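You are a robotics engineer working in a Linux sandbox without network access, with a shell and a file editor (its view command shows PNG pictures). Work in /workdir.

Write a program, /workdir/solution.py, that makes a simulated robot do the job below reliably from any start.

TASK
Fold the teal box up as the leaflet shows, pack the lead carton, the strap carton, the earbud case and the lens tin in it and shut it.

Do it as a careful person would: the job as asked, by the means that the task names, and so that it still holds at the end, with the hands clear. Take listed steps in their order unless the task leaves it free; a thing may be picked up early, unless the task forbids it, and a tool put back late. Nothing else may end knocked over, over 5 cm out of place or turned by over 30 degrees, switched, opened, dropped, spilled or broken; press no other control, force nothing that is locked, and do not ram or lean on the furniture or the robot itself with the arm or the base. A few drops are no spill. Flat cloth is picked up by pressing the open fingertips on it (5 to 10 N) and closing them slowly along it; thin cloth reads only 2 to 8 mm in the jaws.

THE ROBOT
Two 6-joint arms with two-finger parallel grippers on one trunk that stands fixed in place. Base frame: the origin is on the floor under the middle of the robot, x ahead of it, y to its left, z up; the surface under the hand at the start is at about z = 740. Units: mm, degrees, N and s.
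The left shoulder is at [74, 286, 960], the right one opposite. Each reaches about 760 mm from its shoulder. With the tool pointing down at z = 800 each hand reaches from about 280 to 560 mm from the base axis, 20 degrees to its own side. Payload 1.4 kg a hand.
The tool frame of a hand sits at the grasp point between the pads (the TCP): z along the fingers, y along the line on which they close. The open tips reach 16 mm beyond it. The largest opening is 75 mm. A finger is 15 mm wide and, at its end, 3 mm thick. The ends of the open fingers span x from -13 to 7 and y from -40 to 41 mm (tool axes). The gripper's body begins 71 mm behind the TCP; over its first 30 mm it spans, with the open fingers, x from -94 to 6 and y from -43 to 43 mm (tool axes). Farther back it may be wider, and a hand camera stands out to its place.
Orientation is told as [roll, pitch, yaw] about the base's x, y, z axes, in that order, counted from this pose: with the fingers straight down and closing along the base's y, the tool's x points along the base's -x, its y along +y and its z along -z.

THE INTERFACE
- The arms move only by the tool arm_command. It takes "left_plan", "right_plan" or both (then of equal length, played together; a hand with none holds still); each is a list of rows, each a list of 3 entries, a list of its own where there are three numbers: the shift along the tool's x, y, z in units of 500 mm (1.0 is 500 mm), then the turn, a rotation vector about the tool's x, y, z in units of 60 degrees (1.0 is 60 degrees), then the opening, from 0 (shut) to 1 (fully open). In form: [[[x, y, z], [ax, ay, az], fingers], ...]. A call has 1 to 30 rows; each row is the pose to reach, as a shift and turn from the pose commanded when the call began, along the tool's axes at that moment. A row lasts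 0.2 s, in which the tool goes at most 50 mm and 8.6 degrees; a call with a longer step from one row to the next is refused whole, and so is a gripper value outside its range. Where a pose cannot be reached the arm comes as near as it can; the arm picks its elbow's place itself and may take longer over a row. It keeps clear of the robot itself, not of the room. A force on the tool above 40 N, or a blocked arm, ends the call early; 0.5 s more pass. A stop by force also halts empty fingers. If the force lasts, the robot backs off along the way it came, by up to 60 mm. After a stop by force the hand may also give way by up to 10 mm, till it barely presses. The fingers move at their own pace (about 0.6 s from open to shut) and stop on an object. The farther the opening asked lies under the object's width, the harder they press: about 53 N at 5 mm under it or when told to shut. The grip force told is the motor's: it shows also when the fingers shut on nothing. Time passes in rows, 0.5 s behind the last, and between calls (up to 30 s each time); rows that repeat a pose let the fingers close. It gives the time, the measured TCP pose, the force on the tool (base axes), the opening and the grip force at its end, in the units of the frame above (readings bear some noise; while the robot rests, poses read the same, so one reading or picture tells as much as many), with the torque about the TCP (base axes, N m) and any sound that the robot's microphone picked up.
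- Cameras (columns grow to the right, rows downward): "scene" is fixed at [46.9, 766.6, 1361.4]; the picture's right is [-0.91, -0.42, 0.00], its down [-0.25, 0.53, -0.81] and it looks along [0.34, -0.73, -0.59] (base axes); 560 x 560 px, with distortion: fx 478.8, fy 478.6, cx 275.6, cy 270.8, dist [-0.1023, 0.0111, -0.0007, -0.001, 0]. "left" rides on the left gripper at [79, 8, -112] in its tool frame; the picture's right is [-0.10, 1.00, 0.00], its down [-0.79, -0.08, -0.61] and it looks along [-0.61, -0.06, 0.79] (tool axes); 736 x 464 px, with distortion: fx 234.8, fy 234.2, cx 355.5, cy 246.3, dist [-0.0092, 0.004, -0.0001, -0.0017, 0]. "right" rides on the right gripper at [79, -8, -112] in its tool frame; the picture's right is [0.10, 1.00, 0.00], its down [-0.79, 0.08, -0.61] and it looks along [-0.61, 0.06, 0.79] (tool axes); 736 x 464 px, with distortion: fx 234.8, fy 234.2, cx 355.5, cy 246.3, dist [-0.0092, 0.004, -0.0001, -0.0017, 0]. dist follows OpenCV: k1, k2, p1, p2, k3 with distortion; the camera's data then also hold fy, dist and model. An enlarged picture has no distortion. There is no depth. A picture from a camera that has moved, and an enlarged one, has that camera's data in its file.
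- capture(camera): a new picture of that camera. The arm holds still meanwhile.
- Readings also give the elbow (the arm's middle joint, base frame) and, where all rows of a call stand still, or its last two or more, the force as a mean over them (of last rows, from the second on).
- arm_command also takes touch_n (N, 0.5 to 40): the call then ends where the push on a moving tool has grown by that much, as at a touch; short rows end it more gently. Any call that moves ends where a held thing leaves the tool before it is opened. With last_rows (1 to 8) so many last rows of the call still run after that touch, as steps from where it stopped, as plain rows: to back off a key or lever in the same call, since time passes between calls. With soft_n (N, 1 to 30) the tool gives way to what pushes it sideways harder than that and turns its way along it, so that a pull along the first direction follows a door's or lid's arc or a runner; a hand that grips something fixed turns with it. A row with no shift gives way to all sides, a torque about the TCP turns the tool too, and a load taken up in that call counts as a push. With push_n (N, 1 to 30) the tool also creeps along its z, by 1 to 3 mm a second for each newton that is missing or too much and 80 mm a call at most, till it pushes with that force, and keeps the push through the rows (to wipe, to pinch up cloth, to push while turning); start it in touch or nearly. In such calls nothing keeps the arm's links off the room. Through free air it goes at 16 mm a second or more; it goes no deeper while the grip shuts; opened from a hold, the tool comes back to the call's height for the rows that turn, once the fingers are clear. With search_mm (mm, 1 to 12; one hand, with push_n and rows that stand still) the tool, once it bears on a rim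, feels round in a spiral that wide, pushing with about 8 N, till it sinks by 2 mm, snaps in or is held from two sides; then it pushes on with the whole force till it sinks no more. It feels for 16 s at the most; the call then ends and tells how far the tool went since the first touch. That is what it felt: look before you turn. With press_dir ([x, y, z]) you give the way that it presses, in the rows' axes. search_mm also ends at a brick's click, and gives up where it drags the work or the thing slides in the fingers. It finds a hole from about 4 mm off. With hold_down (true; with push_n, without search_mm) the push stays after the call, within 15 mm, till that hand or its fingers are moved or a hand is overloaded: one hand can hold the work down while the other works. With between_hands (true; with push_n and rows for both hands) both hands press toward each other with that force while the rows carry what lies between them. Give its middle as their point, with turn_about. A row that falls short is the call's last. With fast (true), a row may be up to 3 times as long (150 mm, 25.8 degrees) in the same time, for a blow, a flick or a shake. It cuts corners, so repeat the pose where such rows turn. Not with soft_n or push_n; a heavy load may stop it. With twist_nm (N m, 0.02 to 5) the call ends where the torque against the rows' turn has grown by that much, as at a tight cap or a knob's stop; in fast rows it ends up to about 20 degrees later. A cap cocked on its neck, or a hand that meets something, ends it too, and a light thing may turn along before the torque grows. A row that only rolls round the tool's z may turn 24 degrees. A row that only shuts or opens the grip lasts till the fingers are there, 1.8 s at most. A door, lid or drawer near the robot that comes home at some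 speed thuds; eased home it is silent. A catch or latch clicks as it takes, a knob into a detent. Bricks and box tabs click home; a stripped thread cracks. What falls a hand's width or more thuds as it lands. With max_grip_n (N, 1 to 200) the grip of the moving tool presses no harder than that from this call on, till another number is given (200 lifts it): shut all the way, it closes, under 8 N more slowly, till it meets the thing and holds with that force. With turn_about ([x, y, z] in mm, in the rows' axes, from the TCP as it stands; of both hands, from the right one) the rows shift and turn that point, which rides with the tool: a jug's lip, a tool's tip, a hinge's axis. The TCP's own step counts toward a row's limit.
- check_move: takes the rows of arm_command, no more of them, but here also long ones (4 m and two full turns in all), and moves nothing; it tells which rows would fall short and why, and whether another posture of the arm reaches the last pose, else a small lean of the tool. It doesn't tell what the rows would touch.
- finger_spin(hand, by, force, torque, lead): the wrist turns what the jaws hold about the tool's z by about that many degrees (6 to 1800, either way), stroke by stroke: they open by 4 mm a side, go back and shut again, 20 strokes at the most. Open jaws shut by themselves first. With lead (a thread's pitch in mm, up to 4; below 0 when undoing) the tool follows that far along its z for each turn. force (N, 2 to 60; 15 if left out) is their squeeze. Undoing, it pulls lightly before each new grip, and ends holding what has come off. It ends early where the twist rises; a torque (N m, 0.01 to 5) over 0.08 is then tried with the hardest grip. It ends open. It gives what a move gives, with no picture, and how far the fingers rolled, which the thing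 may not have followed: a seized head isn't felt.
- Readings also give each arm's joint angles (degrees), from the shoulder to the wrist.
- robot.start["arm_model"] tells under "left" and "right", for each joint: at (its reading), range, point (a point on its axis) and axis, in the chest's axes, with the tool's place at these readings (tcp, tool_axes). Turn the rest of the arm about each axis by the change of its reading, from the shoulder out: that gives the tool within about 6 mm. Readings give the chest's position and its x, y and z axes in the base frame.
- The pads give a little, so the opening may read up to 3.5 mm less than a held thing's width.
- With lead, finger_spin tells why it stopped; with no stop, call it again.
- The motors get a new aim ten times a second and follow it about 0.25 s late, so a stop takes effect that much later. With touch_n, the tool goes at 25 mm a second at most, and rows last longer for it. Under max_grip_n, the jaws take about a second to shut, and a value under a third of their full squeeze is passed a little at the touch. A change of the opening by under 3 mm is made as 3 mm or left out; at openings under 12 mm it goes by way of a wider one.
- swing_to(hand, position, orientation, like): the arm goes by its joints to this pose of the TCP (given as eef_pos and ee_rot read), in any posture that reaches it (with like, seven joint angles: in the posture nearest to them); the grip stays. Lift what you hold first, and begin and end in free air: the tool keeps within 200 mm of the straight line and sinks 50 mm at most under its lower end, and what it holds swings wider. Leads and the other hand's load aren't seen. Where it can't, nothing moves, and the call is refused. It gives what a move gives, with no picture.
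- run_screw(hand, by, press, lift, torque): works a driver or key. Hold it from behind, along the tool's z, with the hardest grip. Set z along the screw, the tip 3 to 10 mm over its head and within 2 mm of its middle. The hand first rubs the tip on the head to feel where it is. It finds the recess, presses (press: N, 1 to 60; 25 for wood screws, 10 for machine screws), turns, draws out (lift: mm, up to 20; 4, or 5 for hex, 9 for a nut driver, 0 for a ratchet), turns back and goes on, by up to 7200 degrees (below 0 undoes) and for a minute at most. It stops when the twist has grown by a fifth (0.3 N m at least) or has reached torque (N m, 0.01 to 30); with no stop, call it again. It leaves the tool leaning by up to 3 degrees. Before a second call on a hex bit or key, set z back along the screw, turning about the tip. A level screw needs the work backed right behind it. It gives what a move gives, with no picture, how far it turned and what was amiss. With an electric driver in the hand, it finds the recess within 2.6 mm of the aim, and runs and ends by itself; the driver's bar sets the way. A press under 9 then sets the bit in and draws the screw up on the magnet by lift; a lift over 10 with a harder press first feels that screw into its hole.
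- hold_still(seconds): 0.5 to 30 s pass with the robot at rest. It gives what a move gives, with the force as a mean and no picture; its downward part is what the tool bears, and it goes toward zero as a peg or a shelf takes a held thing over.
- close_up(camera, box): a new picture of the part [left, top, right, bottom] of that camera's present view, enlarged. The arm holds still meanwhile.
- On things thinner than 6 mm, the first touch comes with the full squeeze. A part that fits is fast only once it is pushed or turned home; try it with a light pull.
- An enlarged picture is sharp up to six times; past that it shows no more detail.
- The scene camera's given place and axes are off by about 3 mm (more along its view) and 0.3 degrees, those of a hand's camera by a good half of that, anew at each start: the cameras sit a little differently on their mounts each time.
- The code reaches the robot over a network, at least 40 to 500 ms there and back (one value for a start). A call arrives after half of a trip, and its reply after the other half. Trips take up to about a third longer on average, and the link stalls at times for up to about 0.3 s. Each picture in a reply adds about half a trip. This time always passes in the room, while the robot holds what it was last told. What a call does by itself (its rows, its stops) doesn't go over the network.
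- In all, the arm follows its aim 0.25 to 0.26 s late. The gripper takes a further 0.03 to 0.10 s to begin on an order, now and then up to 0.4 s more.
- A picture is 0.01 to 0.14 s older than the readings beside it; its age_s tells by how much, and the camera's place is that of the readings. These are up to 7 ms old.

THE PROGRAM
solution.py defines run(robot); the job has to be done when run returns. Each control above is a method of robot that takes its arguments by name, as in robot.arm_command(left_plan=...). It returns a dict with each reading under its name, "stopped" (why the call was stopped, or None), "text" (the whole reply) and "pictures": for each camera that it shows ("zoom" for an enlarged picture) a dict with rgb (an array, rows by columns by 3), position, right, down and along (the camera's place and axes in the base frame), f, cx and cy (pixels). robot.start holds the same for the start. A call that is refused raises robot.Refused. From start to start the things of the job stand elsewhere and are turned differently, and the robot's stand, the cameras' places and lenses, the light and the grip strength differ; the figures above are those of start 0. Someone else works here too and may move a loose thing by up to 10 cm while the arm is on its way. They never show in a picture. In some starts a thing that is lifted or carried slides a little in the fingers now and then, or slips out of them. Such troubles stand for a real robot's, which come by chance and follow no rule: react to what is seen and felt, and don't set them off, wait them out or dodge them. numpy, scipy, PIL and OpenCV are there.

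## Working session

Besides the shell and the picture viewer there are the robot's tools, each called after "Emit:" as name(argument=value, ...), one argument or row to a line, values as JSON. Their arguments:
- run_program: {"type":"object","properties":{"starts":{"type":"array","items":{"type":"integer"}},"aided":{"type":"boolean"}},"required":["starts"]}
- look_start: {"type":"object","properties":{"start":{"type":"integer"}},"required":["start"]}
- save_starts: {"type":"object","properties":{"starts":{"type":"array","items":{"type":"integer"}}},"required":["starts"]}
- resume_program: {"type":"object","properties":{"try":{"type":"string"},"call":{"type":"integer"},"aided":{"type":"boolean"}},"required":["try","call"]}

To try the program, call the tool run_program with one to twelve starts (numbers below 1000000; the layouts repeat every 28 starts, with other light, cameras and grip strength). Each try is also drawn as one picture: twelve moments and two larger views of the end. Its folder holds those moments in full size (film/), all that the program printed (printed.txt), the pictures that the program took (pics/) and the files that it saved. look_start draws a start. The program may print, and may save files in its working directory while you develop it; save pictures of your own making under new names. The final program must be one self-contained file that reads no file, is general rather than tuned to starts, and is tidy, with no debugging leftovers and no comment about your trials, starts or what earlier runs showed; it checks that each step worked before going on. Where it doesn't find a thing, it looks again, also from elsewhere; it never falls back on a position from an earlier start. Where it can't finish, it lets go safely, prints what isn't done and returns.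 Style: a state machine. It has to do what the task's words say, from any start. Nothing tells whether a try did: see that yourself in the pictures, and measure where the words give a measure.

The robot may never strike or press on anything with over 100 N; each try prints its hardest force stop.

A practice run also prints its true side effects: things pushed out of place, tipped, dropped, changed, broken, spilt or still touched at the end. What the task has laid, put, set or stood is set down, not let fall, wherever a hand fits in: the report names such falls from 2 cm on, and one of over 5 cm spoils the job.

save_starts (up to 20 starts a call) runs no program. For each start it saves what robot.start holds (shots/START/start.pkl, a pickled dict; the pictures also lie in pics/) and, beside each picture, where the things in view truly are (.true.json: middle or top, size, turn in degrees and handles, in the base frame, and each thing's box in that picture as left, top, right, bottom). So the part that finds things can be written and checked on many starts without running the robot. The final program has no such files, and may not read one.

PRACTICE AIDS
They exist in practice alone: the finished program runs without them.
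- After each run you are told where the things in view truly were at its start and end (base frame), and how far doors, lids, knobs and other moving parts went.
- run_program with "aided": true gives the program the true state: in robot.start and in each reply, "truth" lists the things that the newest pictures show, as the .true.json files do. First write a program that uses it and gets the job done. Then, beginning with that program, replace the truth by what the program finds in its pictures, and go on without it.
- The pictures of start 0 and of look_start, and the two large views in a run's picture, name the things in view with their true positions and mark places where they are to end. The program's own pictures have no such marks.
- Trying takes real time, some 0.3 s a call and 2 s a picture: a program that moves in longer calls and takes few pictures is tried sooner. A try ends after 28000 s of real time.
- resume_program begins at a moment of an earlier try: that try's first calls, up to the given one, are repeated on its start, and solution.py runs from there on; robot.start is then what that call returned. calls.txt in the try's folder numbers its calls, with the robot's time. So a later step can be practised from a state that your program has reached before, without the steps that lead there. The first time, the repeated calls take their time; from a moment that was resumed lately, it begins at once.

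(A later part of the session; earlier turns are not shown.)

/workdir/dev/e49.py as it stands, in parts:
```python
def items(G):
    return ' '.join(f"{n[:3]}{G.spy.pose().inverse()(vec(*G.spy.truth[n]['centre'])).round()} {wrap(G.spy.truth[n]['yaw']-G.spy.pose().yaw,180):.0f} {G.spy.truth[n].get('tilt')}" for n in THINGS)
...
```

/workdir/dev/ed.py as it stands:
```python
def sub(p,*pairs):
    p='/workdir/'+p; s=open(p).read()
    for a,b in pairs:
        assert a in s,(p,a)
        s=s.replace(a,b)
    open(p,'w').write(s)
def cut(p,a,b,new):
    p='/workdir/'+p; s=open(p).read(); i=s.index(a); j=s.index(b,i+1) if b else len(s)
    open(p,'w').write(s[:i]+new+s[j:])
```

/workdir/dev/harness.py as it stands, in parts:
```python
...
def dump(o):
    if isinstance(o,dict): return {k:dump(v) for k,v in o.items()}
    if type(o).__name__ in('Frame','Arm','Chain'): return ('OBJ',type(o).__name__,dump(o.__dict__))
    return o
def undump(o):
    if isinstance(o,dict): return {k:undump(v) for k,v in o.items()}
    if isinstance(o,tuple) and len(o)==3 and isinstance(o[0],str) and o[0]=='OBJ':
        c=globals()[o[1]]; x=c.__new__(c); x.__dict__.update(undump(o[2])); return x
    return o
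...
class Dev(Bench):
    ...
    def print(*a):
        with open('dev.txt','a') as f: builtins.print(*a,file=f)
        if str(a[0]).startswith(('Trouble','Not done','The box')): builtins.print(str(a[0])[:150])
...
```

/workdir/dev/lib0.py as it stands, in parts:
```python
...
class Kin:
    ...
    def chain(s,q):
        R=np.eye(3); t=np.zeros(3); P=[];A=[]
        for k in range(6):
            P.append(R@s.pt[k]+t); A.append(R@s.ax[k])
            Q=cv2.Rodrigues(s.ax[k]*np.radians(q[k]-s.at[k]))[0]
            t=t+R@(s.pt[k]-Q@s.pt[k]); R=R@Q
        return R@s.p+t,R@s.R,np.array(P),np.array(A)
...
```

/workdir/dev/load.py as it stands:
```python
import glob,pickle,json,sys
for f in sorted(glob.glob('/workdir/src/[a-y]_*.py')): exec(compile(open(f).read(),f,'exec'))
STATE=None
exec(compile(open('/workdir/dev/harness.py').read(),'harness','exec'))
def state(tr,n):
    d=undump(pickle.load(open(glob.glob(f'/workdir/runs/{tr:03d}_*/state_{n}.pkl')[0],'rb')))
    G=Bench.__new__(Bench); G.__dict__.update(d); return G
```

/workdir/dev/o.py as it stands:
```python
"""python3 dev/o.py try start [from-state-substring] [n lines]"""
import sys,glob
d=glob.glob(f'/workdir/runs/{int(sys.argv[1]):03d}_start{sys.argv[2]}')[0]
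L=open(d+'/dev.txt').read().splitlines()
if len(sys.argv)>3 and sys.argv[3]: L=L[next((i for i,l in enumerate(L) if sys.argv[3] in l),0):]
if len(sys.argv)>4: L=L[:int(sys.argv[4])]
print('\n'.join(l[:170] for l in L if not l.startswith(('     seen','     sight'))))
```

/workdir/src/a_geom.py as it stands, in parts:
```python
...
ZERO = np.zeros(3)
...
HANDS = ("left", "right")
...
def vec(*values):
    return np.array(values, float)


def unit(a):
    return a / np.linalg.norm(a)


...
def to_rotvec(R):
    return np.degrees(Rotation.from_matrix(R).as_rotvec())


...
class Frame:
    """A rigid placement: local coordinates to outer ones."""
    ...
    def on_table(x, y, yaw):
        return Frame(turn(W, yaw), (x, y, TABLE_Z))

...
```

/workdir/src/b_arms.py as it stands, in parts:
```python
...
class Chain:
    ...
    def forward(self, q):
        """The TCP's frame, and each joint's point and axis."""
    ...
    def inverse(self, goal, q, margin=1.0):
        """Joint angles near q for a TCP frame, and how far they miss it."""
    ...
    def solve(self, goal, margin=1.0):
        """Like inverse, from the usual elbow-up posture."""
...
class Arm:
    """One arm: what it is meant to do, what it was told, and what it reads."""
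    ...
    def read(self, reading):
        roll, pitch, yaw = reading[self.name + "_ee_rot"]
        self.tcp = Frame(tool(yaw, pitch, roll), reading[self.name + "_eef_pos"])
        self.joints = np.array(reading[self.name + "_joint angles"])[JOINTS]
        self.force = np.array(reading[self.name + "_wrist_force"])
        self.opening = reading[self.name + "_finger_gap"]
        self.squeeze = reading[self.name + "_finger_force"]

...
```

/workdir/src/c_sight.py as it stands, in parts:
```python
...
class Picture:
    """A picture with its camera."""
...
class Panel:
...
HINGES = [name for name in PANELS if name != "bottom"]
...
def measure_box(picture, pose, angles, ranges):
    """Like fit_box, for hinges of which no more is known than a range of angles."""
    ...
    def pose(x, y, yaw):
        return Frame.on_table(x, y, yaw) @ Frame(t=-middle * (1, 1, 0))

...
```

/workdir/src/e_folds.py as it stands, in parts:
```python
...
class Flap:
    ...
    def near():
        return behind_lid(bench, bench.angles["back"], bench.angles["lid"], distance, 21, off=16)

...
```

```bash
cd /workdir; python3 dev/o.py 104 1 | cut -c1-150 | head -90
```

```text
== find the box [0] t=0
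[3] S 0.96 [472 167] 34 err [-6. -0.] 0  | off 
     edge 244
== fold the near side wall [3] t=4
[5] S 0.95 [472 167] 34 err [-6. -0.] 0  | off 
     picked 34.8 29.9
     picked 44.4 30.9
[58] S 0.93 [411 169] 32 err [-5. -0.] 0  | off 
     squeeze 36 0 8.8 7.3 [-1.5  0.2 22.7]
     rolled -3.1 14.7 [-2.7  0.2 22.2]
Trouble in 'fold the near side wall': a move ended early: stopped in row 4 (left hand): the held thing left the tool; the commanded pose is now the me
[82] S 0.94 [412 170] 32 err [-6.  0.] 0 LS=15 LFE=1 LBE=1 | off 
== fold the near side wall [82] t=148
[84] S 0.95 [412 170] 32 err [-6.  1.] 0  | off 
     side 135 15 8
     taken 9.5 2.2 52.4 [ 0.   0.1 -2. ]
[101] l 211 0.93 LS=92 LFE=-2 LBE=-19 | true LS=88 LFE=-14 LBE=-14
== fold the far side wall [101] t=206
[105] S 0.92 [414 167] 32 err [-6.  1.] -1  | off 
[109] l 189 0.96 LS=90 | true LS=88
[120] S 0.90 [384 163] 30 err [-5.  1.] 0  | off 
     squeeze 36 0 15.1 9.6 [ 1.8 -0.8 23.9]
     rolled -2.7 15.0 [ 3.4  0.6 18.2]
Trouble in 'fold the far side wall': a move ended early: stopped in row 4 (left hand): the held thing left the tool; the commanded pose is now the mea
[144] S 0.88 [381 162] 30 err [-5.  1.] 0 RS=13 RFE=3 RBE=3 | off 
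== fold the far side wall [144] t=294
[146] S 0.88 [381 161] 30 err [-5.  1.] 0  | off 
     side 135 15 8
     taken 9.0 2.2 52.2 [ 6.  -0.2  4.9]
[163] l 196 0.86 RS=90 RFE=-14 RBE=-12 | true RS=88 RFE=-16 RBE=-16
== turn the front ears in [163] t=354
[167] S 0.91 [375 157] 30 err [-6. -0.] 0  | off 
[171] l 166 0.70 LS=89 | true LS=88
[182] S 0.93 [368  63] -15 err [-5.  1.] 0  | off 
[191] r 185 0.87 LFE=-10 | true LFE=-14
     left front ear -14.4 95.2
[200] r 212 0.87 LFE=56 | true LFE=54
[204] r 235 0.78 LFE=53 | true LFE=54
     left front ear 55.9 150.0
[213] r 287 0.81 LFE=-4 | true LFE=88
[217] r 266 0.83 LFE=14 | true LFE=88
Trouble in 'turn the front ears in': the right hand has not got the card between its pads.
[229] S 0.91 [369  63] -15 err [-5.  1.] 0 LFE=86 RFE=-16 | off 
== turn the front ears in [229] t=489
[231] S 0.90 [369  63] -15 err [-5.  1.] 0  | off 
[241] r 127 0.63 RFE=-12 | true RFE=-16
     right front ear -16.0 150.0
[251] r 203 0.96 RFE=80 | true RFE=81
== turn the back ears in [251] t=536
[256] S 0.90 [363  67] -19 err [-5.  1.] -1  | off 
[266] l 164 0.85 LBE=1 | true LBE=-14
     left back ear -12.8 150.0
[276] l 272 0.84 LBE=98 | true LBE=88
[280] l 130 0.71 RBE=4 | true RBE=-16
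Trouble in 'turn the back ears in': the left hand has not got the card between its pads.
[293] S 0.74 [363  67] -19 err [-5.  1.] -1 LBE=95 RBE=-13 | off 
== turn the back ears in [293] t=622
[295] S 0.90 [363  67] -19 err [-5.  1.] -1  | off 
Trouble in 'turn the back ears in': the left hand cannot reach the right back ear.
[310] S 0.90 [363  67] -19 err [-5.  1.] -1 LBE=94 RBE=-13 | off 
== turn the back ears in [310] t=647
[312] S 0.89 [363  67] -19 err [-5.  1.] -1  | off 
Trouble in 'turn the back ears in': the left hand cannot reach the right back ear.
[327] S 0.91 [363  67] -19 err [-5.  1.] -1 LBE=94 RBE=-14 | off 
== turn the back ears in [327] t=672
[329] S 0.90 [363  67] -19 err [-5.  1.] -1  | off 
Trouble in 'turn the back ears in': the left hand cannot reach the right back ear.
[344] S 0.90 [363  67] -19 err [-5.  1.] -1 LBE=94 RBE=-14 | off 
== turn the back ears in [344] t=697
[346] S 0.90 [363  67] -19 err [-5.  1.] -1  | off 
Trouble in 'turn the back ears in': the left hand cannot reach the right back ear.
Not done: turn the back ears in, fold the front wall, lock the front wall, crease the back wall, raise the back wall, fold the near wing, fold the far
== end [359] t=722
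```

```bash
cd /workdir; python3 dev/o.py 104 21 | cut -c1-200 | head -30; echo; python3 dev/o.py 104 4 | cut -c1-150 | grep -v "^\[.*S 0.9.*| off $"; echo;  python3 dev/o.py 104 6 | cut -c1-150 | head -40
```

```text
== find the box [0] t=0
[3] S 0.99 [422  85] -12 err [-3. 12.] 0  | off 
     edge 195
== fold the near side wall [3] t=5
[5] S 0.99 [422  85] -12 err [-3. 12.] 0  | off 
     picked 34.6 28.8
     picked 44.1 29.5
     picked 37.4 27.9
[75] S 0.98 [384  55] -13 err [-3. 11.] 0  | off 
     squeeze 36 0 13.8 8.9 [-2.3  0.5 22.7]
Trouble in 'fold the near side wall': a move ended early: stopped in row 18 (left hand): the force on the tool passed its limit at 40 N (the readings are from after the s
[96] S 0.98 [383  54] -13 err [-3. 12.] 0 LS=12 LFE=1 LBE=2 | off 
== fold the near side wall [96] t=192
[98] S 0.98 [383  54] -13 err [-3. 12.] 0  | off 
     side 135 15 8
Trouble in 'fold the near side wall': a move ended early: left hand out of reach, approached as far as the arm can: row 15 (row 15: the arm would meet the robot's body; s
[116] S 0.98 [377  56] -13 err [-3. 11.] 0 LS=10 LFE=1 LBE=2 | off 
== fold the near side wall [116] t=239
[118] S 0.99 [377  55] -13 err [-2. 11.] 0  | off 
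Trouble in 'fold the near side wall': a move ended early: left hand out of reach, approached as far as the arm can: row 1 (row 1: the arm would meet the robot's body; sho
[139] S 1.00 [368  57] -13 err [-3. 12.] 0 LS=10 LFE=2 LBE=2 | off 
== fold the near side wall [139] t=292
[141] S 1.00 [368  57] -13 err [-3. 11.] 0  | off 
Trouble in 'fold the near side wall': a move ended early: left hand out of reach, approached as far as the arm can: row 2 (row 2: the arm would meet the robot's body; sho
[160] S 0.99 [366  57] -14 err [-3. 12.] 0 LS=10 LFE=2 LBE=2 | off 
== fold the near side wall [160] t=342
[162] S 0.98 [366  57] -14 err [-3. 12.] 0  | off 
Trouble in 'fold the near side wall': a move ended early: left hand out of reach, approached as far as the arm can: row 3 (row 3: the arm would meet the robot's body; sho
Not done: fold the near side wall, fold the far side wall, turn the front ears in, turn the back ears in, fold the front wall, lock the front wall, crease the back wall, 
== end [179] t=391

== find the box [0] t=0
     edge 291
== fold the near side wall [3] t=5
     picked 48.2 28.4
     picked 35.1 26.5
     rake lens tin 60 [-126.2  -47.9    0. ]
     rake lens tin 60 [-126.2  -48.     0. ]
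     rake lens tin 60 [-126.1  -48.2    0. ]
     picked 43.9 27.0
[103] S 1.00 [473 100] 8 err [-8. -2.] 0  | off 
     squeeze 36 6 11.5 10.5 [-2.5 -1.4 23.3]
     rolled -2.5 16.6 [-3.  -0.2 22.6]
[121] l 204 0.95 LS=16 | true LS=16
     side 135 15 24
     taken 11.4 2.0 60.0 [-2.6  0.5  0.7]
[140] l 195 0.74 LS=91 LFE=-38 LBE=-8 | true LS=89 LFE=-41 LBE=-41
== fold the far side wall [140] t=301
[144] S 0.86 [472 151] 30 err [-7. -2.] 0  | off 
[148] l 195 0.92 LS=90 | true LS=89
     squeeze 36 0 12.8 11.4 [ 2.3 -1.6 22.1]
     rolled -8.8 0.0 [ 2.3  0.  14.6]
[176] l 208 0.92 RS=10 | true RS=10
     squeeze 36 0 12.8 9.7 [ 1.3 -1.1 23. ]
     rolled -3.1 11.4 [ 3.  -0.8 17.3]
[194] l 204 0.98 RS=23 | true RS=23
     side 135 15 16
     taken 18.4 2.6 21.4 [5.  0.9 3.2]
[210] l 90 0.55 RS=88 RFE=-6 RBE=0 | true LS=90 LBE=-41 RS=86 RFE=-4 RBE=-4 [384 164 742] 31.0 
== turn the front ears in [210] t=462
[214] S 0.87 [377 159] 30 err [-6. -5.] -1  | off 
[218] l 186 0.92 LS=89 | true LS=90
[229] S 0.80 [363  68] -16 err [-8.  0.] -1  | off 
[238] r 227 0.82 LFE=-39 | true LFE=-41
     left front ear -9.7 86.1
[247] r 175 0.82 LFE=49 | true LFE=50
[251] r 209 0.85 LFE=48 | true LFE=50
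     left front ear 48.9 150.0
[260] r 247 0.77 LFE=82 | true LFE=85
[264] r 123 0.47 RFE=-7 | true RS=85 RFE=-4 RBE=-4 [374  71 742] -13.0 
Trouble in 'turn the front ears in': the right hand does not see the box as expected.
[273] S 0.80 [366  70] -13 err [-8. -0.] 0 LFE=84 RFE=-5 | off 
== turn the front ears in [273] t=598
[275] S 0.80 [366  71] -14 err [-8.  0.] -1  | off 
[285] r 120 0.58 RFE=-3 | true RFE=-4
     right front ear -4.6 142.3
[295] r 184 0.92 RFE=80 | true RFE=80
== turn the back ears in [295] t=645
[300] S 0.82 [365  71] -14 err [-8.  0.] -1  | off 
[310] l 141 0.92 LBE=7 | true LBE=-41
     left back ear -6.6 150.0
[320] l 257 0.87 LBE=96 | true LBE=89
[324] l 66 0.50 RBE=-3 | true LFE=85 RS=86 RFE=80 RBE=-4 [372  71 742] -12.0 
     right back ear 8.2 150.0
[334] l 185 0.90 RBE=88 | true RBE=85
== fold the front wall [334] t=737
[343] l 140 0.85 LS=93 | true LS=90
     squeeze 36 0 9.3 10.3 [-1.4 -2.6 24.1]
     rolled -9.7 0.1 [-4.2 -4.4 22.1]
[371] r 153 0.81 inner=3 | true inner=8
     squeeze 36 6 12.9 6.3 [ 0.  -1.3 23.2]
     rolled -9.1 0.1 [-9.3 -5.9 24. ]
[389] r 172 0.73 inner=7 | true inner=11
     front 110 24
     taken 6.8 0.0 45.8 [-1.1 -4.5 -2.4]
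Trouble in 'fold the front wall': the right hand has not got the card between its pads.
== fold the front wall [413] t=911
[415] S 0.89 [389  38] -10 err [-8. -0.] -1  | off 
[419] l 164 0.95 LS=93 | true LS=92
     front 110 8
     taken 14.9 2.1 59.5 [-1.4 -1.1  1.6]
[448] r 133 0.57 front=45 inner=29 | true front=46 inner=32
== lock the front wall [448] t=986
     pinched 19.1
Trouble in 'lock the front wall': a move ended early: stopped in row 16 (right hand): the arm was blocked; the commanded pose is now the measured one.
== lock the front wall [469] t=1033
     pinched 20.6
Trouble in 'lock the front wall': a move ended early: stopped in row 11 (right hand): the force on the tool passed its limit at 40 N (the readings are
== lock the front wall [497] t=1100
[503] l 203 0.89 LS=90 | true LS=89
[514] S 0.88 [381  25] -7 err [-8.  0.] 0  | off 
     pinched 8.5
Trouble in 'lock the front wall': a move ended early: stopped in row 16 (right hand): the arm was blocked (hand on something outside); the commanded p
== lock the front wall [540] t=1193
[542] S 0.86 [400  14] 0 err [-8. -1.] -1  | off 
[546] l 198 0.90 LS=91 | true LS=90
[556] S 0.86 [382  23] -7 err [-9. -0.] 0  | off 
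     pinched 8.7
Trouble in 'lock the front wall': a move ended early: stopped in row 16 (right hand): the arm was blocked; the commanded pose is now the measured one.
== lock the front wall [581] t=1282
[587] l 211 0.95 LS=92 | true LS=91
[598] S 0.89 [379  23] -7 err [-8. -0.] -1  | off 
     pinched 20.9
Trouble in 'lock the front wall': a move ended early: stopped in row 16 (right hand): the force on the tool passed its limit at 42 N (the readings are
Not done: lock the front wall, crease the back wall, raise the back wall, fold the near wing, fold the far wing, fold the flap, pack the things, shut 
== end [621] t=1373

== find the box [0] t=0
[3] S 0.88 [531  74] 18 err [ 5. -5.] 0  | off 
     edge 352
== fold the near side wall [3] t=4
[5] S 0.88 [531  74] 17 err [ 5. -5.] -1  | off 
     picked 34.8 26.4
     picked 37.5 28.4
[54] S 0.88 [525 102] 17 err [ 5. -5.] -1  | off 
     squeeze 36 18 10.8 9.3 [-0.5 -1.  23.7]
     rolled -3.3 16.5 [-3.6 -0.6 22.2]
[71] l 195 0.97 LS=16 | true LS=15
     side 135 15 16
     taken 12.1 2.1 60.3 [-2.6  1.  -0.4]
[90] l 173 0.85 LS=92 LFE=4 LBE=-19 | true LS=87 LFE=-10 LBE=-10
== fold the far side wall [90] t=192
[94] S 0.80 [506 154] 40 err [ 5. -8.] 0  | off 
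[98] l 178 0.85 LS=95 | true LS=87
[109] S 0.77 [449 165] 40 err [ 6. -7.] 0  | off 
     squeeze 36 6 10.2 9.9 [ 3.  -0.1 23.2]
     rolled -3.3 17.5 [ 2.4 -1.6 16.7]
[126] l 195 0.89 RS=15 | true RS=14
     side 135 15 24
     taken 10.0 2.1 60.2 [5.3 1.1 3.5]
[143] l 117 0.65 RS=82 RFE=0 RBE=6 | true RS=85 RFE=-6 RBE=-6
== turn the front ears in [143] t=314
[147] S 0.83 [449 159] 40 err [ 6. -7.] 0  | off 
[151] l 151 0.86 LS=91 | true LS=87
[162] S 0.82 [395  20] -8 err [ 7. -3.] 0  | off 
[172] r 132 0.69 LFE=-34 | true LFE=-10
Trouble in 'turn the front ears in': the right hand cannot reach [289. -77. 813.].
[184] S 0.88 [396  20] -8 err [ 7. -2.] 0 LFE=-11 RFE=-5 | off 
== turn the front ears in [184] t=400
[186] S 0.84 [395  20] -8 err [ 7. -3.] 0  | off 
[197] r 120 0.76 LFE=-22 | true LFE=-10
Trouble in 'turn the front ears in': the right hand cannot reach [287. -76. 811.].
[209] S 0.87 [396  20] -8 err [ 7. -2.] 0 LFE=-11 RFE=-5 | off 
== turn the front ears in [209] t=452
[211] S 0.86 [395  20] -8 err [ 7. -3.] 0  | off 
[222] r 130 0.83 LFE=-11 | true LFE=-10
Trouble in 'turn the front ears in': the right hand cannot reach [284. -71. 807.].
```

```bash
cd /workdir; cat dev/fits.py dev/bench_looks.py; python3 dev/fits.py 104:26:458 104:26:508 104:0:391 104:0:441 104:0:464 104:4:264
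```

```text
import sys,glob,cv2,numpy as np
ims=[]
for a in sys.argv[1:]:
    t,s,n=a.split(':'); im=cv2.imread(f'runs/{int(t):03d}_start{s}/fit_{int(n):03d}.jpg'); H=330
    im=cv2.resize(im,(int(im.shape[1]*H/im.shape[0]),H),interpolation=cv2.INTER_AREA); cv2.putText(im,a,(4,16),0,.55,(0,255,255),2); ims.append(im)
rows=[[]]
for im in ims:
    if sum(i.shape[1] for i in rows[-1])+im.shape[1]>1600: rows.append([])
    rows[-1].append(im)
rows=[np.hstack(r) for r in rows]; W=max(r.shape[1] for r in rows)
cv2.imwrite('tmp/a.png',np.vstack([np.pad(r,((0,0),(0,W-r.shape[1]),(0,0))) for r in rows]))
"""python3 dev/bench_looks.py 'runs/103*' [-v]"""
exec(open('/workdir/dev/load.py').read())
import time
from multiprocessing import Pool
def one(f):
    d=undump(pickle.load(open(f,'rb'))); P=Picture(d['data']); t=time.time()
    r=measure_box(P,d['pose'],d['angles'],d['ranges']); t=time.time()-t
    if '-d' in sys.argv: draw(P,r.pose,r.angles,f.replace('look_','fit_').replace('.pkl','.jpg'))
    T=d['truth']; F=d.get('fresh',T); known=[k for k in F if abs(T[k])>1e-9]
    return dict(f=f,share=r.share,n=r.matched,t=t,rng={k:(r.angles[k],T[k]) for k in d['ranges'] if k in known},
        soft={k:(d['angles'][k]-T[k],r.angles[k]-T[k]) for k in known if k not in d['ranges'] and abs(r.angles[k]-d['angles'][k])>1e-6},pose=r.pose,scene=P.width==P.height)
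fs=sorted(f for g in sys.argv[1].split(',') for f in glob.glob(g+'/look_*.pkl'))
with Pool(2) as p: R=p.map(one,fs)
H=[r for r in R if not r['scene']]; S=[r for r in R if r['scene']]
for nm,X in(('hand',H),('scene',S)):
    sh=np.array([r['share'] for r in X]); e=np.array([abs(a-b) for r in X for a,b in r['rng'].values()]); so=np.abs([v for r in X for v in r['soft'].values()] or [(0,0)])
    print(nm,len(X),'share pct',np.percentile(sh,[2,10,25,50]).round(2).tolist(),'ranged err',np.percentile(e,[50,75,90,97]).round(1),'soft before',np.percentile(so[:,0],[50,90,98]).round(1),'after',np.percentile(so[:,1],[50,90,98]).round(1),'t',np.mean([r['t'] for r in X]).round(2))
if '-v' in sys.argv:
  for r in R:
    bad={short(k):(round(a),round(b)) for k,(a,b) in r['rng'].items() if abs(a-b)>8}; worse={short(k):(round(a),round(b)) for k,(a,b) in r['soft'].items() if abs(b)>9 and abs(b)>abs(a)+3}
    if bad or worse or r['share']<.55: print(r['f'][5:].replace('_start',':').replace('/look_',':')[:-4],'S' if r['scene'] else 'h',r['n'],round(r['share'],2),bad or '','worse' if worse else '',worse or '')
```

View /workdir/tmp/a.png

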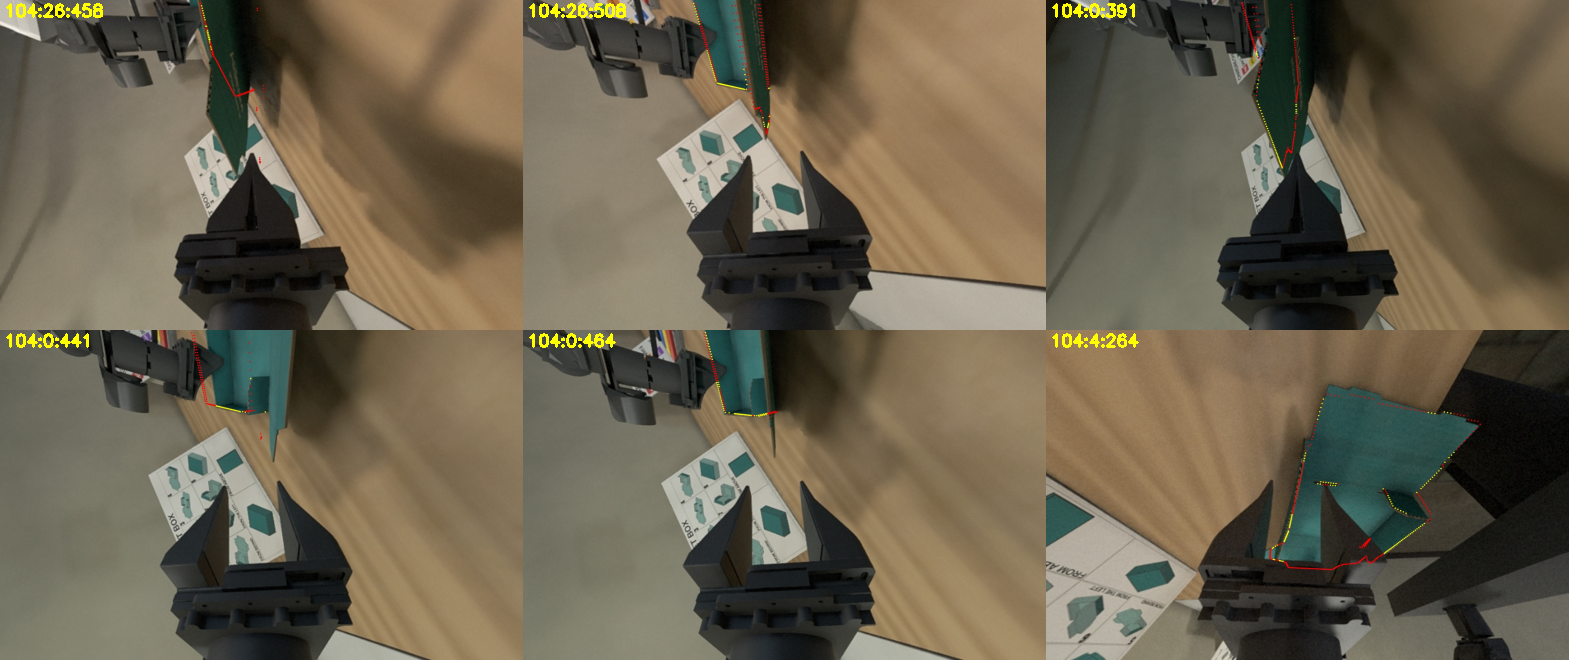

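```bash
cd /workdir; ls runs/104_start26 | head -8; ls runs/104_start26/pics | head; ls runs/104_start26/pics | wc -l; cat dev/load.py; sed -n 20,24p runs/104_start26/calls.txt | cut -c1-250; sed -n 20,22p runs/104_start26/log.txt; python3 - <<'E'
import pickle
s=pickle.load(open('shots/26/start.pkl','rb'))
print(s.keys()); print(s['arm_model']['left']); print({k:v for k,v in s['pictures']['left'].items() if k!='rgb'})
E
du -sh runs; df -h . | tail -1
```

```text
calls.txt
dev.txt
film
film.png
fit_003.jpg
fit_005.jpg
fit_048.jpg
fit_056.jpg
000_left.json
000_left.png
000_right.json
000_right.png
000_scene.json
000_scene.png
003_scene.json
003_scene.png
004_zoom.json
004_zoom.png
306
import glob,pickle,json,sys
for f in sorted(glob.glob('/workdir/src/[a-y]_*.py')): exec(compile(open(f).read(),f,'exec'))
STATE=None
exec(compile(open('/workdir/dev/harness.py').read(),'harness','exec'))
def state(tr,n):
    d=undump(pickle.load(open(glob.glob(f'/workdir/runs/{tr:03d}_*/state_{n}.pkl')[0],'rb')))
    G=Bench.__new__(Bench); G.__dict__.update(d); return G
20 32.0 s arm_command
21 33.5 s arm_command
22 35.4 s arm_command
23 36.7 s arm_command
24 40.5 s arm_command
27 r n=2 p=[491.5, -189.8, 876.7] r=[0.0, -10.0, -94.5] F=[-5.4, -0.1, -1.3] g=75.0,0.1 q=[ 12  42  70  71 100 107] e=[ 0.  -0.3  0.2  0.1  0.1 -0.4]  
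28 r n=3 p=[491.8, -189.9, 828.8] r=[0.0, -10.1, -95.3] F=[0.3, 0.6, 1.1] g=75.0,0.0 q=[ 13  44  77  62 100 108] e=[ 0.1 -0.3  0.2  0.3  0.1  0.4]  
30 r n=2 p=[494.7, -192.8, 797.9] r=[0.1, -10.2, -95.2] F=[0.1, 1.0, 1.0] g=75.0,0.1 q=[ 12  47  79  57 100 108] e=[ 0.1 -0.4  0.5 -0.   0.2  0.3]  
dict_keys(['stopped', 'text', 'clock', 'left_eef_pos', 'left_ee_rot', 'left_wrist_force', 'left_wrist_torque', 'left_finger_gap', 'left_finger_force', 'left_joint angles', 'left_elbow', 'right_eef_pos', 'right_ee_rot', 'right_wrist_force', 'right_wrist_torque', 'right_finger_gap', 'right_finger_force', 'right_joint angles', 'right_elbow', 'chest position', 'chest axes', 'pictures', 'arm_model'])
{'at': [47.23, 22.97, 0.0, 75.63, 81.01, 90.4, 46.6], 'range': [[-148.0, 173.0], [-88.0, 118.0], [0.0, 0.0], [2.0, 175.0], [-88.0, 88.0], [2.0, 178.0], [-118.0, 118.0]], 'point': [[60.0, 300.0, -40.9], [73.6, 285.3, 0.0], [73.6, 285.3, 0.0], [143.5, 209.7, 243.1], [314.1, 25.2, 265.7], [341.3, -4.1, 192.0], [314.8, 24.9, 156.4]], 'axis': [[0.0, 0.0, -1.0], [0.7341, 0.679, 0.0], [0.0, 0.0, 0.0], [0.7341, 0.679, 0.0], [0.7341, 0.679, 0.0], [0.679, -0.7341, 0.0067], [-0.0097, 0.0002, 1.0]], 'slides': [False, False, False, False, False, False, False], 'tcp': [272.1, 25.4, 25.0], 'tool_axes': [[-0.9999, 0.0109, -0.0097], [0.0109, 0.9999, -0.0001], [0.0097, -0.0002, -1.0]]}
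{'position': array([ 190.9,   34.9, 1097.6]), 'right': array([1.070e-01, 9.943e-01, 5.000e-04]), 'down': array([ 0.7807, -0.0843,  0.6193]), 'along': array([ 0.6158, -0.066 , -0.7852]), 'f': 234.8, 'cx': 355.5, 'cy': 246.3, 'fy': 234.2, 'dist': array([-0.0092,  0.004 , -0.0001, -0.0017,  0.    ]), 'model': 'radial', 'age_s': 0.04}
2.4G	runs
/dev/vda        252G  3.9G   78G   5% /
```

```bash
cd /workdir; cat > dev/cal1.py <<'E'
"""collect hand looks with the true box pose (from the scene look before)"""
exec(open('/workdir/dev/load.py').read())
import re
from multiprocessing import Pool
def collect(d):
    start=int(d.split('start')[1]); S=pickle.load(open(f'shots/{start%28}/start.pkl','rb'))
    arms={h:Arm(h,S) for h in HANDS}
    L=open(d+'/dev.txt').read()
    scene={int(m[1]):(vec(float(m[2]),float(m[3]))+.5-vec(*map(float,m[4].split()))) for m in re.finditer(r'\[(\d+)\] S [\d.]+ \[ *(-?\d+) +(-?\d+)\] -?\d+ err \[([^\]]*)\]',L)}
    calls={int(l.split()[0]):l.split()[-1] for l in open(d+'/calls.txt') if l[0].isdigit()}
    log={}
    for l in open(d+'/log.txt'):
        m=re.match(r'(\d+) (\w) .*q=\[([^\]]*)\]',l)
        if m: log.setdefault(m[2],{})[int(m[1])]=vec(*map(float,m[3].split()))
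    out=[]; last=None; used={}
    for f in sorted(glob.glob(d+'/look_*.pkl')):
        n=int(f[-7:-4]); D=undump(pickle.load(open(f,'rb'))); P=Picture(D['data'])
        ang={k:(D['truth'][k] if k in D['fresh'] else D['angles'][k]) for k in HINGES}
        if P.width==P.height:
            r=measure_box(P,D['pose'],D['angles'],D['ranges'])
            last=Frame.on_table(*scene[n],r.pose.yaw) if n in scene and r.share>.7 else None; used={}; continue
        h='left' if glob.glob(f'{d}/pics/{n:03d}_left.png') else 'right'
        if last is None or used.get(h): continue
        used[h]=1
        r=measure_box(P,D['pose'],ang,{})
        if r.share<.7 or r.matched<110: continue
        k=max(i for i in log[h[0]] if i<=n)
        s=1 if h=='left' else -1
        al=unit(vec(-.61,-.06*s,.79)); ri=unit(vec(-.1*s,1,0)); ri=unit(ri-al*(ri@al))
        mount=Frame(np.array(S['pictures'][h]['right'] ).reshape(3,1)@np.zeros((1,3)),ZERO)
        P0=Picture(S['pictures'][h]); mount=arms[h].tcp.inverse()@P0.camera
        tcp=P.camera@mount.inverse()
        q,_=arms[h].chain.inverse(tcp,log[h[0]][k],0)
        true_tcp=last@r.pose.inverse()@tcp
        out.append((h,n,q,tcp.R,tcp.t,true_tcp.R,true_tcp.t,r.matched))
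    return d,out
with Pool(2) as p: R=dict(p.map(collect,sorted(glob.glob('runs/104*')+glob.glob('runs/103*'))))
pickle.dump(R,open('tmp/cal.pkl','wb'))
for d,o in R.items(): print(d,[sum(x[0]==h for x in o) for h in HANDS])
E
python3 dev/cal1.py
python3 - <<'E'
exec(open('/workdir/dev/load.py').read())
R=pickle.load(open('/workdir/tmp/cal.pkl','rb'))
for h,n,q,Ra,ta,Rb,tb,m in R['runs/104_start26']+R['runs/104_start0']:
    print(h[0],n,q.round().astype(int),'dt',tb-ta,'dr(tool)',to_rotvec(Ra.T@Rb),m)
E
```

```text
multiprocessing.pool.RemoteTraceback: 
"""
Traceback (most recent call last):
  File "/workdir/dev/cal1.py", line 18, in collect
    ang={k:(D['truth'][k] if k in D['fresh'] else D['angles'][k]) for k in HINGES}
                                  ~^^^^^^^^^
KeyError: 'fresh'
"""

The above exception was the direct cause of the following exception:

Traceback (most recent call last):
  File "/workdir/dev/cal1.py", line 37, in <module>
    with Pool(2) as p: R=dict(p.map(collect,sorted(glob.glob('runs/104*')+glob.glob('runs/103*'))))
                              ~~~~~^^^^^^^^^^^^^^^^^^^^^^^^^^^^^^^^^^^^^^^^^^^^^^^^^^^^^^^^^^^^^^^
KeyError: 'fresh'
Traceback (most recent call last):
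  File "<stdin>", line 2, in <module>
FileNotFoundError: [Errno 2] No such file or directory: '/workdir/tmp/cal.pkl'
```

```bash
cd /workdir; sed -i "s/sorted(glob.glob('runs\/104\*')+glob.glob('runs\/103\*'))/sorted(glob.glob('runs\/104*'))/" dev/cal1.py; python3 dev/cal1.py
python3 - <<'E'
exec(open('/workdir/dev/load.py').read())
R=pickle.load(open('/workdir/tmp/cal.pkl','rb'))
for h,n,q,Ra,ta,Rb,tb,m in sorted(R['runs/104_start26'],key=lambda x:x[0])+sorted(R['runs/104_start4'],key=lambda x:x[0]):
    print(h[0],n,q.round().astype(int),'dt',tb-ta,'dr(tool)',to_rotvec(Ra.T@Rb),m)
E
```

```text
runs/104_start0 [2, 14]
runs/104_start1 [1, 9]
runs/104_start21 [0, 6]
runs/104_start26 [1, 14]
runs/104_start4 [2, 19]
runs/104_start6 [1, 10]
l 160 [  8  47  70  70  74 -53] dt [ 3.3 -1.   0.4] dr(tool) [-1.6 -0.1  0.9] 209
r 48 [ 52  85  30  88 105  89] dt [ 1.7 -1.2  1.2] dr(tool) [-0.9 -1.  -0.1] 286
r 59 [ 61  38  92  48  92 118] dt [ 1.9 -2.7  0.4] dr(tool) [-1.2 -0.2 -0.1] 217
r 99 [ 48 102  30  88  89 118] dt [ 0.8 -3.6  0.6] dr(tool) [-1.7 -0.2  0.2] 233
r 146 [ 61  43  75  67  99 118] dt [ 2.3 -3.7 -0.5] dr(tool) [-1.6 -0.6 -0. ] 154
r 172 [ 51 100  30  88  95 118] dt [0.7 7.6 0.9] dr(tool) [-1.8 -0.1  0.1] 218
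r 180 [ 61  46  70  69  99 118] dt [ 4.  -4.8 -0.7] dr(tool) [-1.6 -0.8 -0.1] 175
r 194 [ 56 108  30  88  91 118] dt [ 1.1 -3.9 -0.1] dr(tool) [-0.8  1.1  0.7] 265
r 245 [ 61  42  75  73  89 118] dt [ 2.1 -3.9 -0.4] dr(tool) [-1.5  0.7  0.2] 145
r 348 [ 63  39  81  69  96 118] dt [ 2.5 -1.9  3.5] dr(tool) [-1.   0.3  0.1] 175
r 361 [ 24  31 104  44  87  31] dt [ 3.7 -4.8 -2.3] dr(tool) [ 1.7 -0.1 -0.3] 217
r 436 [ 44  24 105  41 102  61] dt [-2.1 -1.1  0.7] dr(tool) [ 0.3 -1.5  0.2] 258
r 472 [ 30  26 101  39  97  29] dt [ 2.9 -3.2 -0.6] dr(tool) [ 2.2  0.3 -0.6] 224
r 567 [35 46 67 63 93 36] dt [ 2.8 -2.  -3. ] dr(tool) [ 3.2 -0.   0. ] 137
r 684 [ 73 118  30  88 143  90] dt [-4.   3.3 -7.7] dr(tool) [ 0.2 -0.3  1.2] 134
l 180 [ 10  51  68  64  85 -53] dt [ 1.8 -2.2  2.3] dr(tool) [-2.8  1.  -2.5] 198
l 389 [50 79 30 88 92 54] dt [ -7.1 -13.4  -2. ] dr(tool) [-0.2 -2.3 -4.5] 173
r 95 [ 52  87  30  88 105  88] dt [-1.7 -2.5  2.9] dr(tool) [-2.3 -0.9 -2.4] 275
r 106 [ 53  53  64  66  96 118] dt [-1.8 -1.   3.1] dr(tool) [-2.4  1.4 -2.6] 207
r 148 [ 51  71  30  88  99 118] dt [-3.8 -0.3  3.7] dr(tool) [-2.3  0.3 -2.5] 206
r 162 [ 49 104  30  88  89 118] dt [-3.  -6.2  2.6] dr(tool) [-2.6  1.3 -2.3] 218
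r 218 [ 60  50  62  73  98 118] dt [-2.5 -2.2  1.7] dr(tool) [-3.1  0.2 -2.6] 186
r 232 [ 55 110  30  88  97 118] dt [-2.5  1.1  1. ] dr(tool) [ 0.2  2.5 -1.8] 192
r 279 [ 56 110  30  88  95 118] dt [-2.5  0.9  1.5] dr(tool) [ 0.1  2.6 -1.7] 188
r 304 [ 29  12 123  29  74 -45] dt [-3.2  3.8  0.8] dr(tool) [ 1.9 -0.7 -1.9] 215
r 343 [ 61  42  77  72  91 118] dt [-7.5  4.   5.4] dr(tool) [-2.3  1.8 -2.4] 146
r 357 [ 24  31 103  44  87  31] dt [-2.2  0.  -1.1] dr(tool) [-0.3 -2.3 -1.4] 167
r 419 [ 55  39  81  70  92 118] dt [-1.6  2.5  4.6] dr(tool) [-1.8  1.5 -2.2] 167
r 433 [ 55 101  30  88 100 118] dt [-3.6  1.   0. ] dr(tool) [-1.1  2.2 -1.6] 138
r 475 [ 55 101  30  88 101 118] dt [-4.7  0.4  0.6] dr(tool) [-1.3  2.1 -1.6] 143
r 503 [ 53  33  91  64  97 118] dt [-4.   0.9  3. ] dr(tool) [-2.6  1.  -2.4] 208
r 517 [ 55 101  30  88 100 118] dt [-4.8  2.2  0.1] dr(tool) [-1.   2.  -1.5] 134
r 546 [ 52  33  92  64  96 118] dt [-4.3  2.3  2.6] dr(tool) [-2.6  1.  -2.3] 200
r 559 [ 55 102  30  88  99 118] dt [-3.   1.3  0.5] dr(tool) [-1.1  2.  -1.5] 136
r 587 [ 53  33  91  64  95 118] dt [-3.4  1.9  3.6] dr(tool) [-2.4  1.  -2.2] 211
r 601 [ 55 101  30  88 100 118] dt [-5.2  1.4  0.3] dr(tool) [-1.1  2.1 -1.5] 128
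```

```bash
cd /workdir; python3 - <<'E'
exec(open('/workdir/dev/ed.py').read())
sub('dev/cal1.py',("""        h='left' if glob.glob(f'{d}/pics/{n:03d}_left.png') else 'right'
""","""        def near(h):
            k=max([i for i in log.get(h[0],{}) if i<=n] or [None])
            return 1e9 if k is None else abs(np.linalg.norm(arms[h].chain.forward(log[h[0]][k])[0](vec(79,0,-112))-P.camera.t))
        h=min(HANDS,key=near)
"""),("if last is None or used.get(h): continue","if last is None or used.get(h,0)>=(1 if n<530 else 9): continue"),("used[h]=1","used[h]=used.get(h,0)+1"))
E
python3 dev/cal1.py
python3 - <<'E'
exec(open('/workdir/dev/load.py').read())
R=pickle.load(open('/workdir/tmp/cal.pkl','rb'))
for h,n,q,Ra,ta,Rb,tb,m in sorted(R['runs/104_start26'],key=lambda x:x[0]):
    print(h[0],n,q.round().astype(int),'dt',tb-ta,'dr(tool)',to_rotvec(Ra.T@Rb),m)
for d,o in R.items():
  start=int(d.split('start')[1]); S=pickle.load(open(f'/workdir/shots/{start%28}/start.pkl','rb'))
  for h in HANDS:
    A=Arm(h,S); X=[x for x in o if x[0]==h]
    if len(X)<4: continue
    J=[];y=[]
    for _,n,q,Ra,ta,Rb,tb,m in X:
        tcp,pts,ax=A.chain.forward(q)
        J.append(np.vstack([np.cross(ax,tcp.t-pts).T*np.radians(1),ax.T*3])); y.append(np.r_[tb-ta,to_rotvec(Rb@Ra.T)*3])
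    J=np.vstack(J); y=np.concatenate(y); o_=np.linalg.solve(J.T@J+np.eye(6)*.3,J.T@y); r=(y-J@o_).reshape(-1,6); y=y.reshape(-1,6)
    print(d[5:],h[0],len(X),'offs',o_,'raw',y.std(0)*0+np.sqrt((y**2).mean(0))/[1,1,1,3,3,3],'res',np.sqrt((r**2).mean(0))/[1,1,1,3,3,3])
E
```

```text
runs/104_start0 [11, 14]
runs/104_start1 [10, 1]
runs/104_start21 [6, 0]
runs/104_start26 [14, 20]
runs/104_start4 [19, 8]
runs/104_start6 [10, 5]
l 48 [ 23  27 102  36  89  -4] dt [ 1.7 -1.2  1.2] dr(tool) [-0.7 -1.2 -0. ] 286
l 59 [ 48  19 123  37  92 -42] dt [ 1.9 -2.8  0.4] dr(tool) [-1.1 -0.4 -0.1] 217
l 99 [ 13  48  74  60  87 -47] dt [ 0.8 -3.6  0.6] dr(tool) [-1.7 -0.6  0.2] 233
l 146 [ 44  12 122  36  88 -18] dt [ 2.3 -3.7 -0.5] dr(tool) [-1.4 -0.9 -0. ] 154
l 160 [  8  47  70  70  74 -53] dt [ 3.3 -1.   0.4] dr(tool) [-1.6 -0.1  0.9] 209
l 180 [ 42  12 122  36  87 -20] dt [ 4.  -4.8 -0.7] dr(tool) [-1.5 -1.1 -0.1] 175
l 194 [  -2   29   99   59   69 -109] dt [ 1.1 -3.9 -0.1] dr(tool) [-1.   1.   0.7] 265
l 245 [ 45  10 125  42  80 -65] dt [ 2.1 -3.9 -0.4] dr(tool) [-1.6  0.4  0.2] 145
l 265 [ 14  10 130  41  91  87] dt [-0.9 -3.1 -0.3] dr(tool) [ 1.9 -0.6  0.5] 208
l 330 [ 21  53  61  68  81 -50] dt [-0.  -2.3 -0.7] dr(tool) [-1.5 -0.2  0.3] 171
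l 348 [ 48   8 128  35  84 -57] dt [ 2.5 -1.9  3.5] dr(tool) [-1.   0.1  0.1] 175
l 396 [ 10  24 109  45  60 -87] dt [ -2.4 -13.    0.2] dr(tool) [-1.2  0.8  0.8] 204
l 436 [ 52  36  86  47 101  44] dt [-2.1 -1.1  0.7] dr(tool) [ 0.6 -1.4  0.2] 258
l 684 [-32  26 135  19  18 -11] dt [-4.   3.4 -7.7] dr(tool) [ 0.2 -0.3  1.2] 134
r 200 [ 59  20 115  36  87 -18] dt [ 7.4 -8.5 -4.1] dr(tool) [ 1.2  2.  -0.4] 309
r 361 [ 24  31 104  44  87  31] dt [ 3.7 -4.8 -2.3] dr(tool) [ 1.7 -0.1 -0.3] 217
r 449 [ 42  28  99  43 101  47] dt [ 4.1 -0.6 -1.2] dr(tool) [ 2.8 -0.3 -0. ] 222
r 472 [ 30  26 101  39  97  29] dt [ 2.9 -3.2 -0.6] dr(tool) [ 2.2  0.3 -0.6] 224
r 567 [35 46 67 63 93 36] dt [ 2.8 -2.  -3. ] dr(tool) [ 3.2 -0.   0. ] 137
r 585 [30 50 66 57 94 31] dt [ 4.6 -2.8 -1.4] dr(tool) [ 2.7  0.5 -0.1] 110
r 594 [34 44 71 59 90 34] dt [ 0.9 -0.1 -3.5] dr(tool) [ 3.9  0.1 -0.3] 176
r 612 [36 34 94 46 95 36] dt [ 2.4 -2.9 -1.9] dr(tool) [ 3.  -0.1 -0.2] 240
r 621 [34 44 71 59 90 34] dt [ 1.2  0.1 -2.6] dr(tool) [ 3.5 -0.1 -0.2] 140
r 640 [42 42 81 52 95 42] dt [ 3.  -3.8 -5.7] dr(tool) [ 3.3 -0.3 -0.2] 235
r 649 [33 43 71 59 89 34] dt [ 2.1 -1.9 -2.6] dr(tool) [ 2.8 -0.2  0.2] 148
r 667 [38 54 58 57 98 37] dt [ 4.1 -4.4 -4.4] dr(tool) [ 2.3  0.1 -0.3] 124
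r 676 [34 46 68 61 91 34] dt [ 2.6 -1.6 -4.1] dr(tool) [ 2.9  0.1 -0.1] 143
r 688 [ -5  31 122   5  29  18] dt [-17.6   7.1  -1.9] dr(tool) [ 1.9 -4.6 -1. ] 153
r 696 [ -7  40 106  23  26   7] dt [ 1.1  4.7 -1. ] dr(tool) [ 1.8 -0.3  0.8] 170
r 698 [ -7  39 106  24  26   7] dt [ 1.7  9.1 -1.1] dr(tool) [ 2.3 -0.2  0.7] 170
r 700 [ -7  39 106  24  26   7] dt [ 1.5 12.  -1.5] dr(tool) [ 2.5 -0.4  0.6] 127
r 708 [ -8  34 117  12  26  11] dt [-1.6  7.9 -5.5] dr(tool) [ 0.4 -1.3  1.5] 145
r 710 [ -8  34 117  12  26  11] dt [-1.3 10.7 -4.4] dr(tool) [ 1.7 -1.6  1.1] 111
r 712 [ -8  34 117  12  26  11] dt [-1.  10.  -4.3] dr(tool) [ 1.5 -1.4  1.2] 137
104_start0 l 11 offs [-1.4  1.2 -0.7  1.7 -0.3  1.4] raw [ 2.9 10.5  4.9  1.2  2.5  2.9] res [2.6 6.6 2.  0.4 0.3 0.5]
104_start0 r 14 offs [-0.9  2.3 -3.2  4.2 -0.6  1.2] raw [2.6 6.5 2.6 1.5 3.4 1.9] res [2.4 4.6 2.  0.5 0.3 0.3]
104_start1 l 10 offs [-0.3 -0.6  1.2 -1.5 -0.8  1.5] raw [0.9 1.8 2.  1.1 0.5 1.8] res [0.9 1.8 0.9 0.2 0.2 0.3]
104_start21 l 6 offs [-0.6 -0.4  0.5 -0.7 -0.4 -3.2] raw [4.2 1.5 0.6 0.5 0.4 2.6] res [1.  1.  0.3 0.1 0.1 0.1]
104_start26 l 14 offs [ 0.6 -0.6  0.8 -1.5  0.7  0.4] raw [2.4 4.6 2.3 0.4 1.5 0.3] res [2.2 3.7 1.8 0.3 0.3 0.3]
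104_start26 r 20 offs [ 0.6  0.3 -0.1  0.4  2.1  0.6] raw [4.9 6.1 3.2 2.5 0.8 1.2] res [5.  4.8 2.6 1.  1.1 1.1]
104_start4 l 19 offs [ 1.2 -2.   2.3 -2.   2.3  3.8] raw [6.9 3.7 2.6 1.6 1.7 2.7] res [5.  3.2 1.6 0.3 0.3 0.7]
104_start4 r 8 offs [ 1.2 -2.1  2.7 -3.   1.2  0.1] raw [3.9 3.1 1.  0.3 2.7 0.9] res [1.  2.3 1.1 0.2 0.2 0.4]
104_start6 l 10 offs [ 0.4  1.2 -0.9  0.6  0.6  1.4] raw [2.6 4.3 4.  1.  1.  1.2] res [2.9 4.2 1.  0.3 0.3 0.2]
104_start6 r 5 offs [-0.5  0.5 -0.8  1.1  1.1 -3. ] raw [1.7 5.3 1.4 1.2 0.4 2.4] res [1.3 0.2 0.4 0.  0.2 0.1]
```

```bash
cd /workdir; python3 dev/fits.py 104:0:453 104:0:503 104:0:529 104:0:675 104:0:703 104:26:520 104:26:728 104:4:469; python3 dev/bench_looks.py 'runs/104*' -v | cut -c1-110 | head -70
```

```text
hand 247 share pct [0.33, 0.65, 0.76, 0.85] ranged err [ 3.   5.5 14.2 63.8] soft before [ 1.2  4.1 26.4] afteTraceback (most recent call last):
  File "/workdir/dev/bench_looks.py", line 17, in <module>
    print(nm,len(X),'share pct',np.percentile(sh,[2,10,25,50]).round(2).tolist(),'ranged err',np.percentile(e,[50,75,90,97]).round(1),'soft before',np.percentile(so[:,0],[50,90,98]).round(1),'after',np.percentile(so[:,1],[50,90,98]).round(1),'t',np.mean([r['t'] for r in X]).round(2))
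                                                                                              ~~~~~~~~~~~~~^^^^^^^^^^^^^^^^^
    return _quantile_unchecked(
        a, q, axis, out, overwrite_input, method, keepdims, weights)
    return _ureduce(a,
                    func=_quantile_ureduce_func,
    ...<5 lines>...
                    overwrite_input=overwrite_input,
                    method=method)
    r = func(a, **kwargs)
    result = _quantile(arr,
                       quantiles=q,
    ...<2 lines>...
                       out=out,
                       weights=wgt)
    slices_having_nans = np.isnan(arr[-1, ...])
                                  ~~~^^^^^^^^^
IndexError: index -1 is out of bounds for axis 0 with size 0
```

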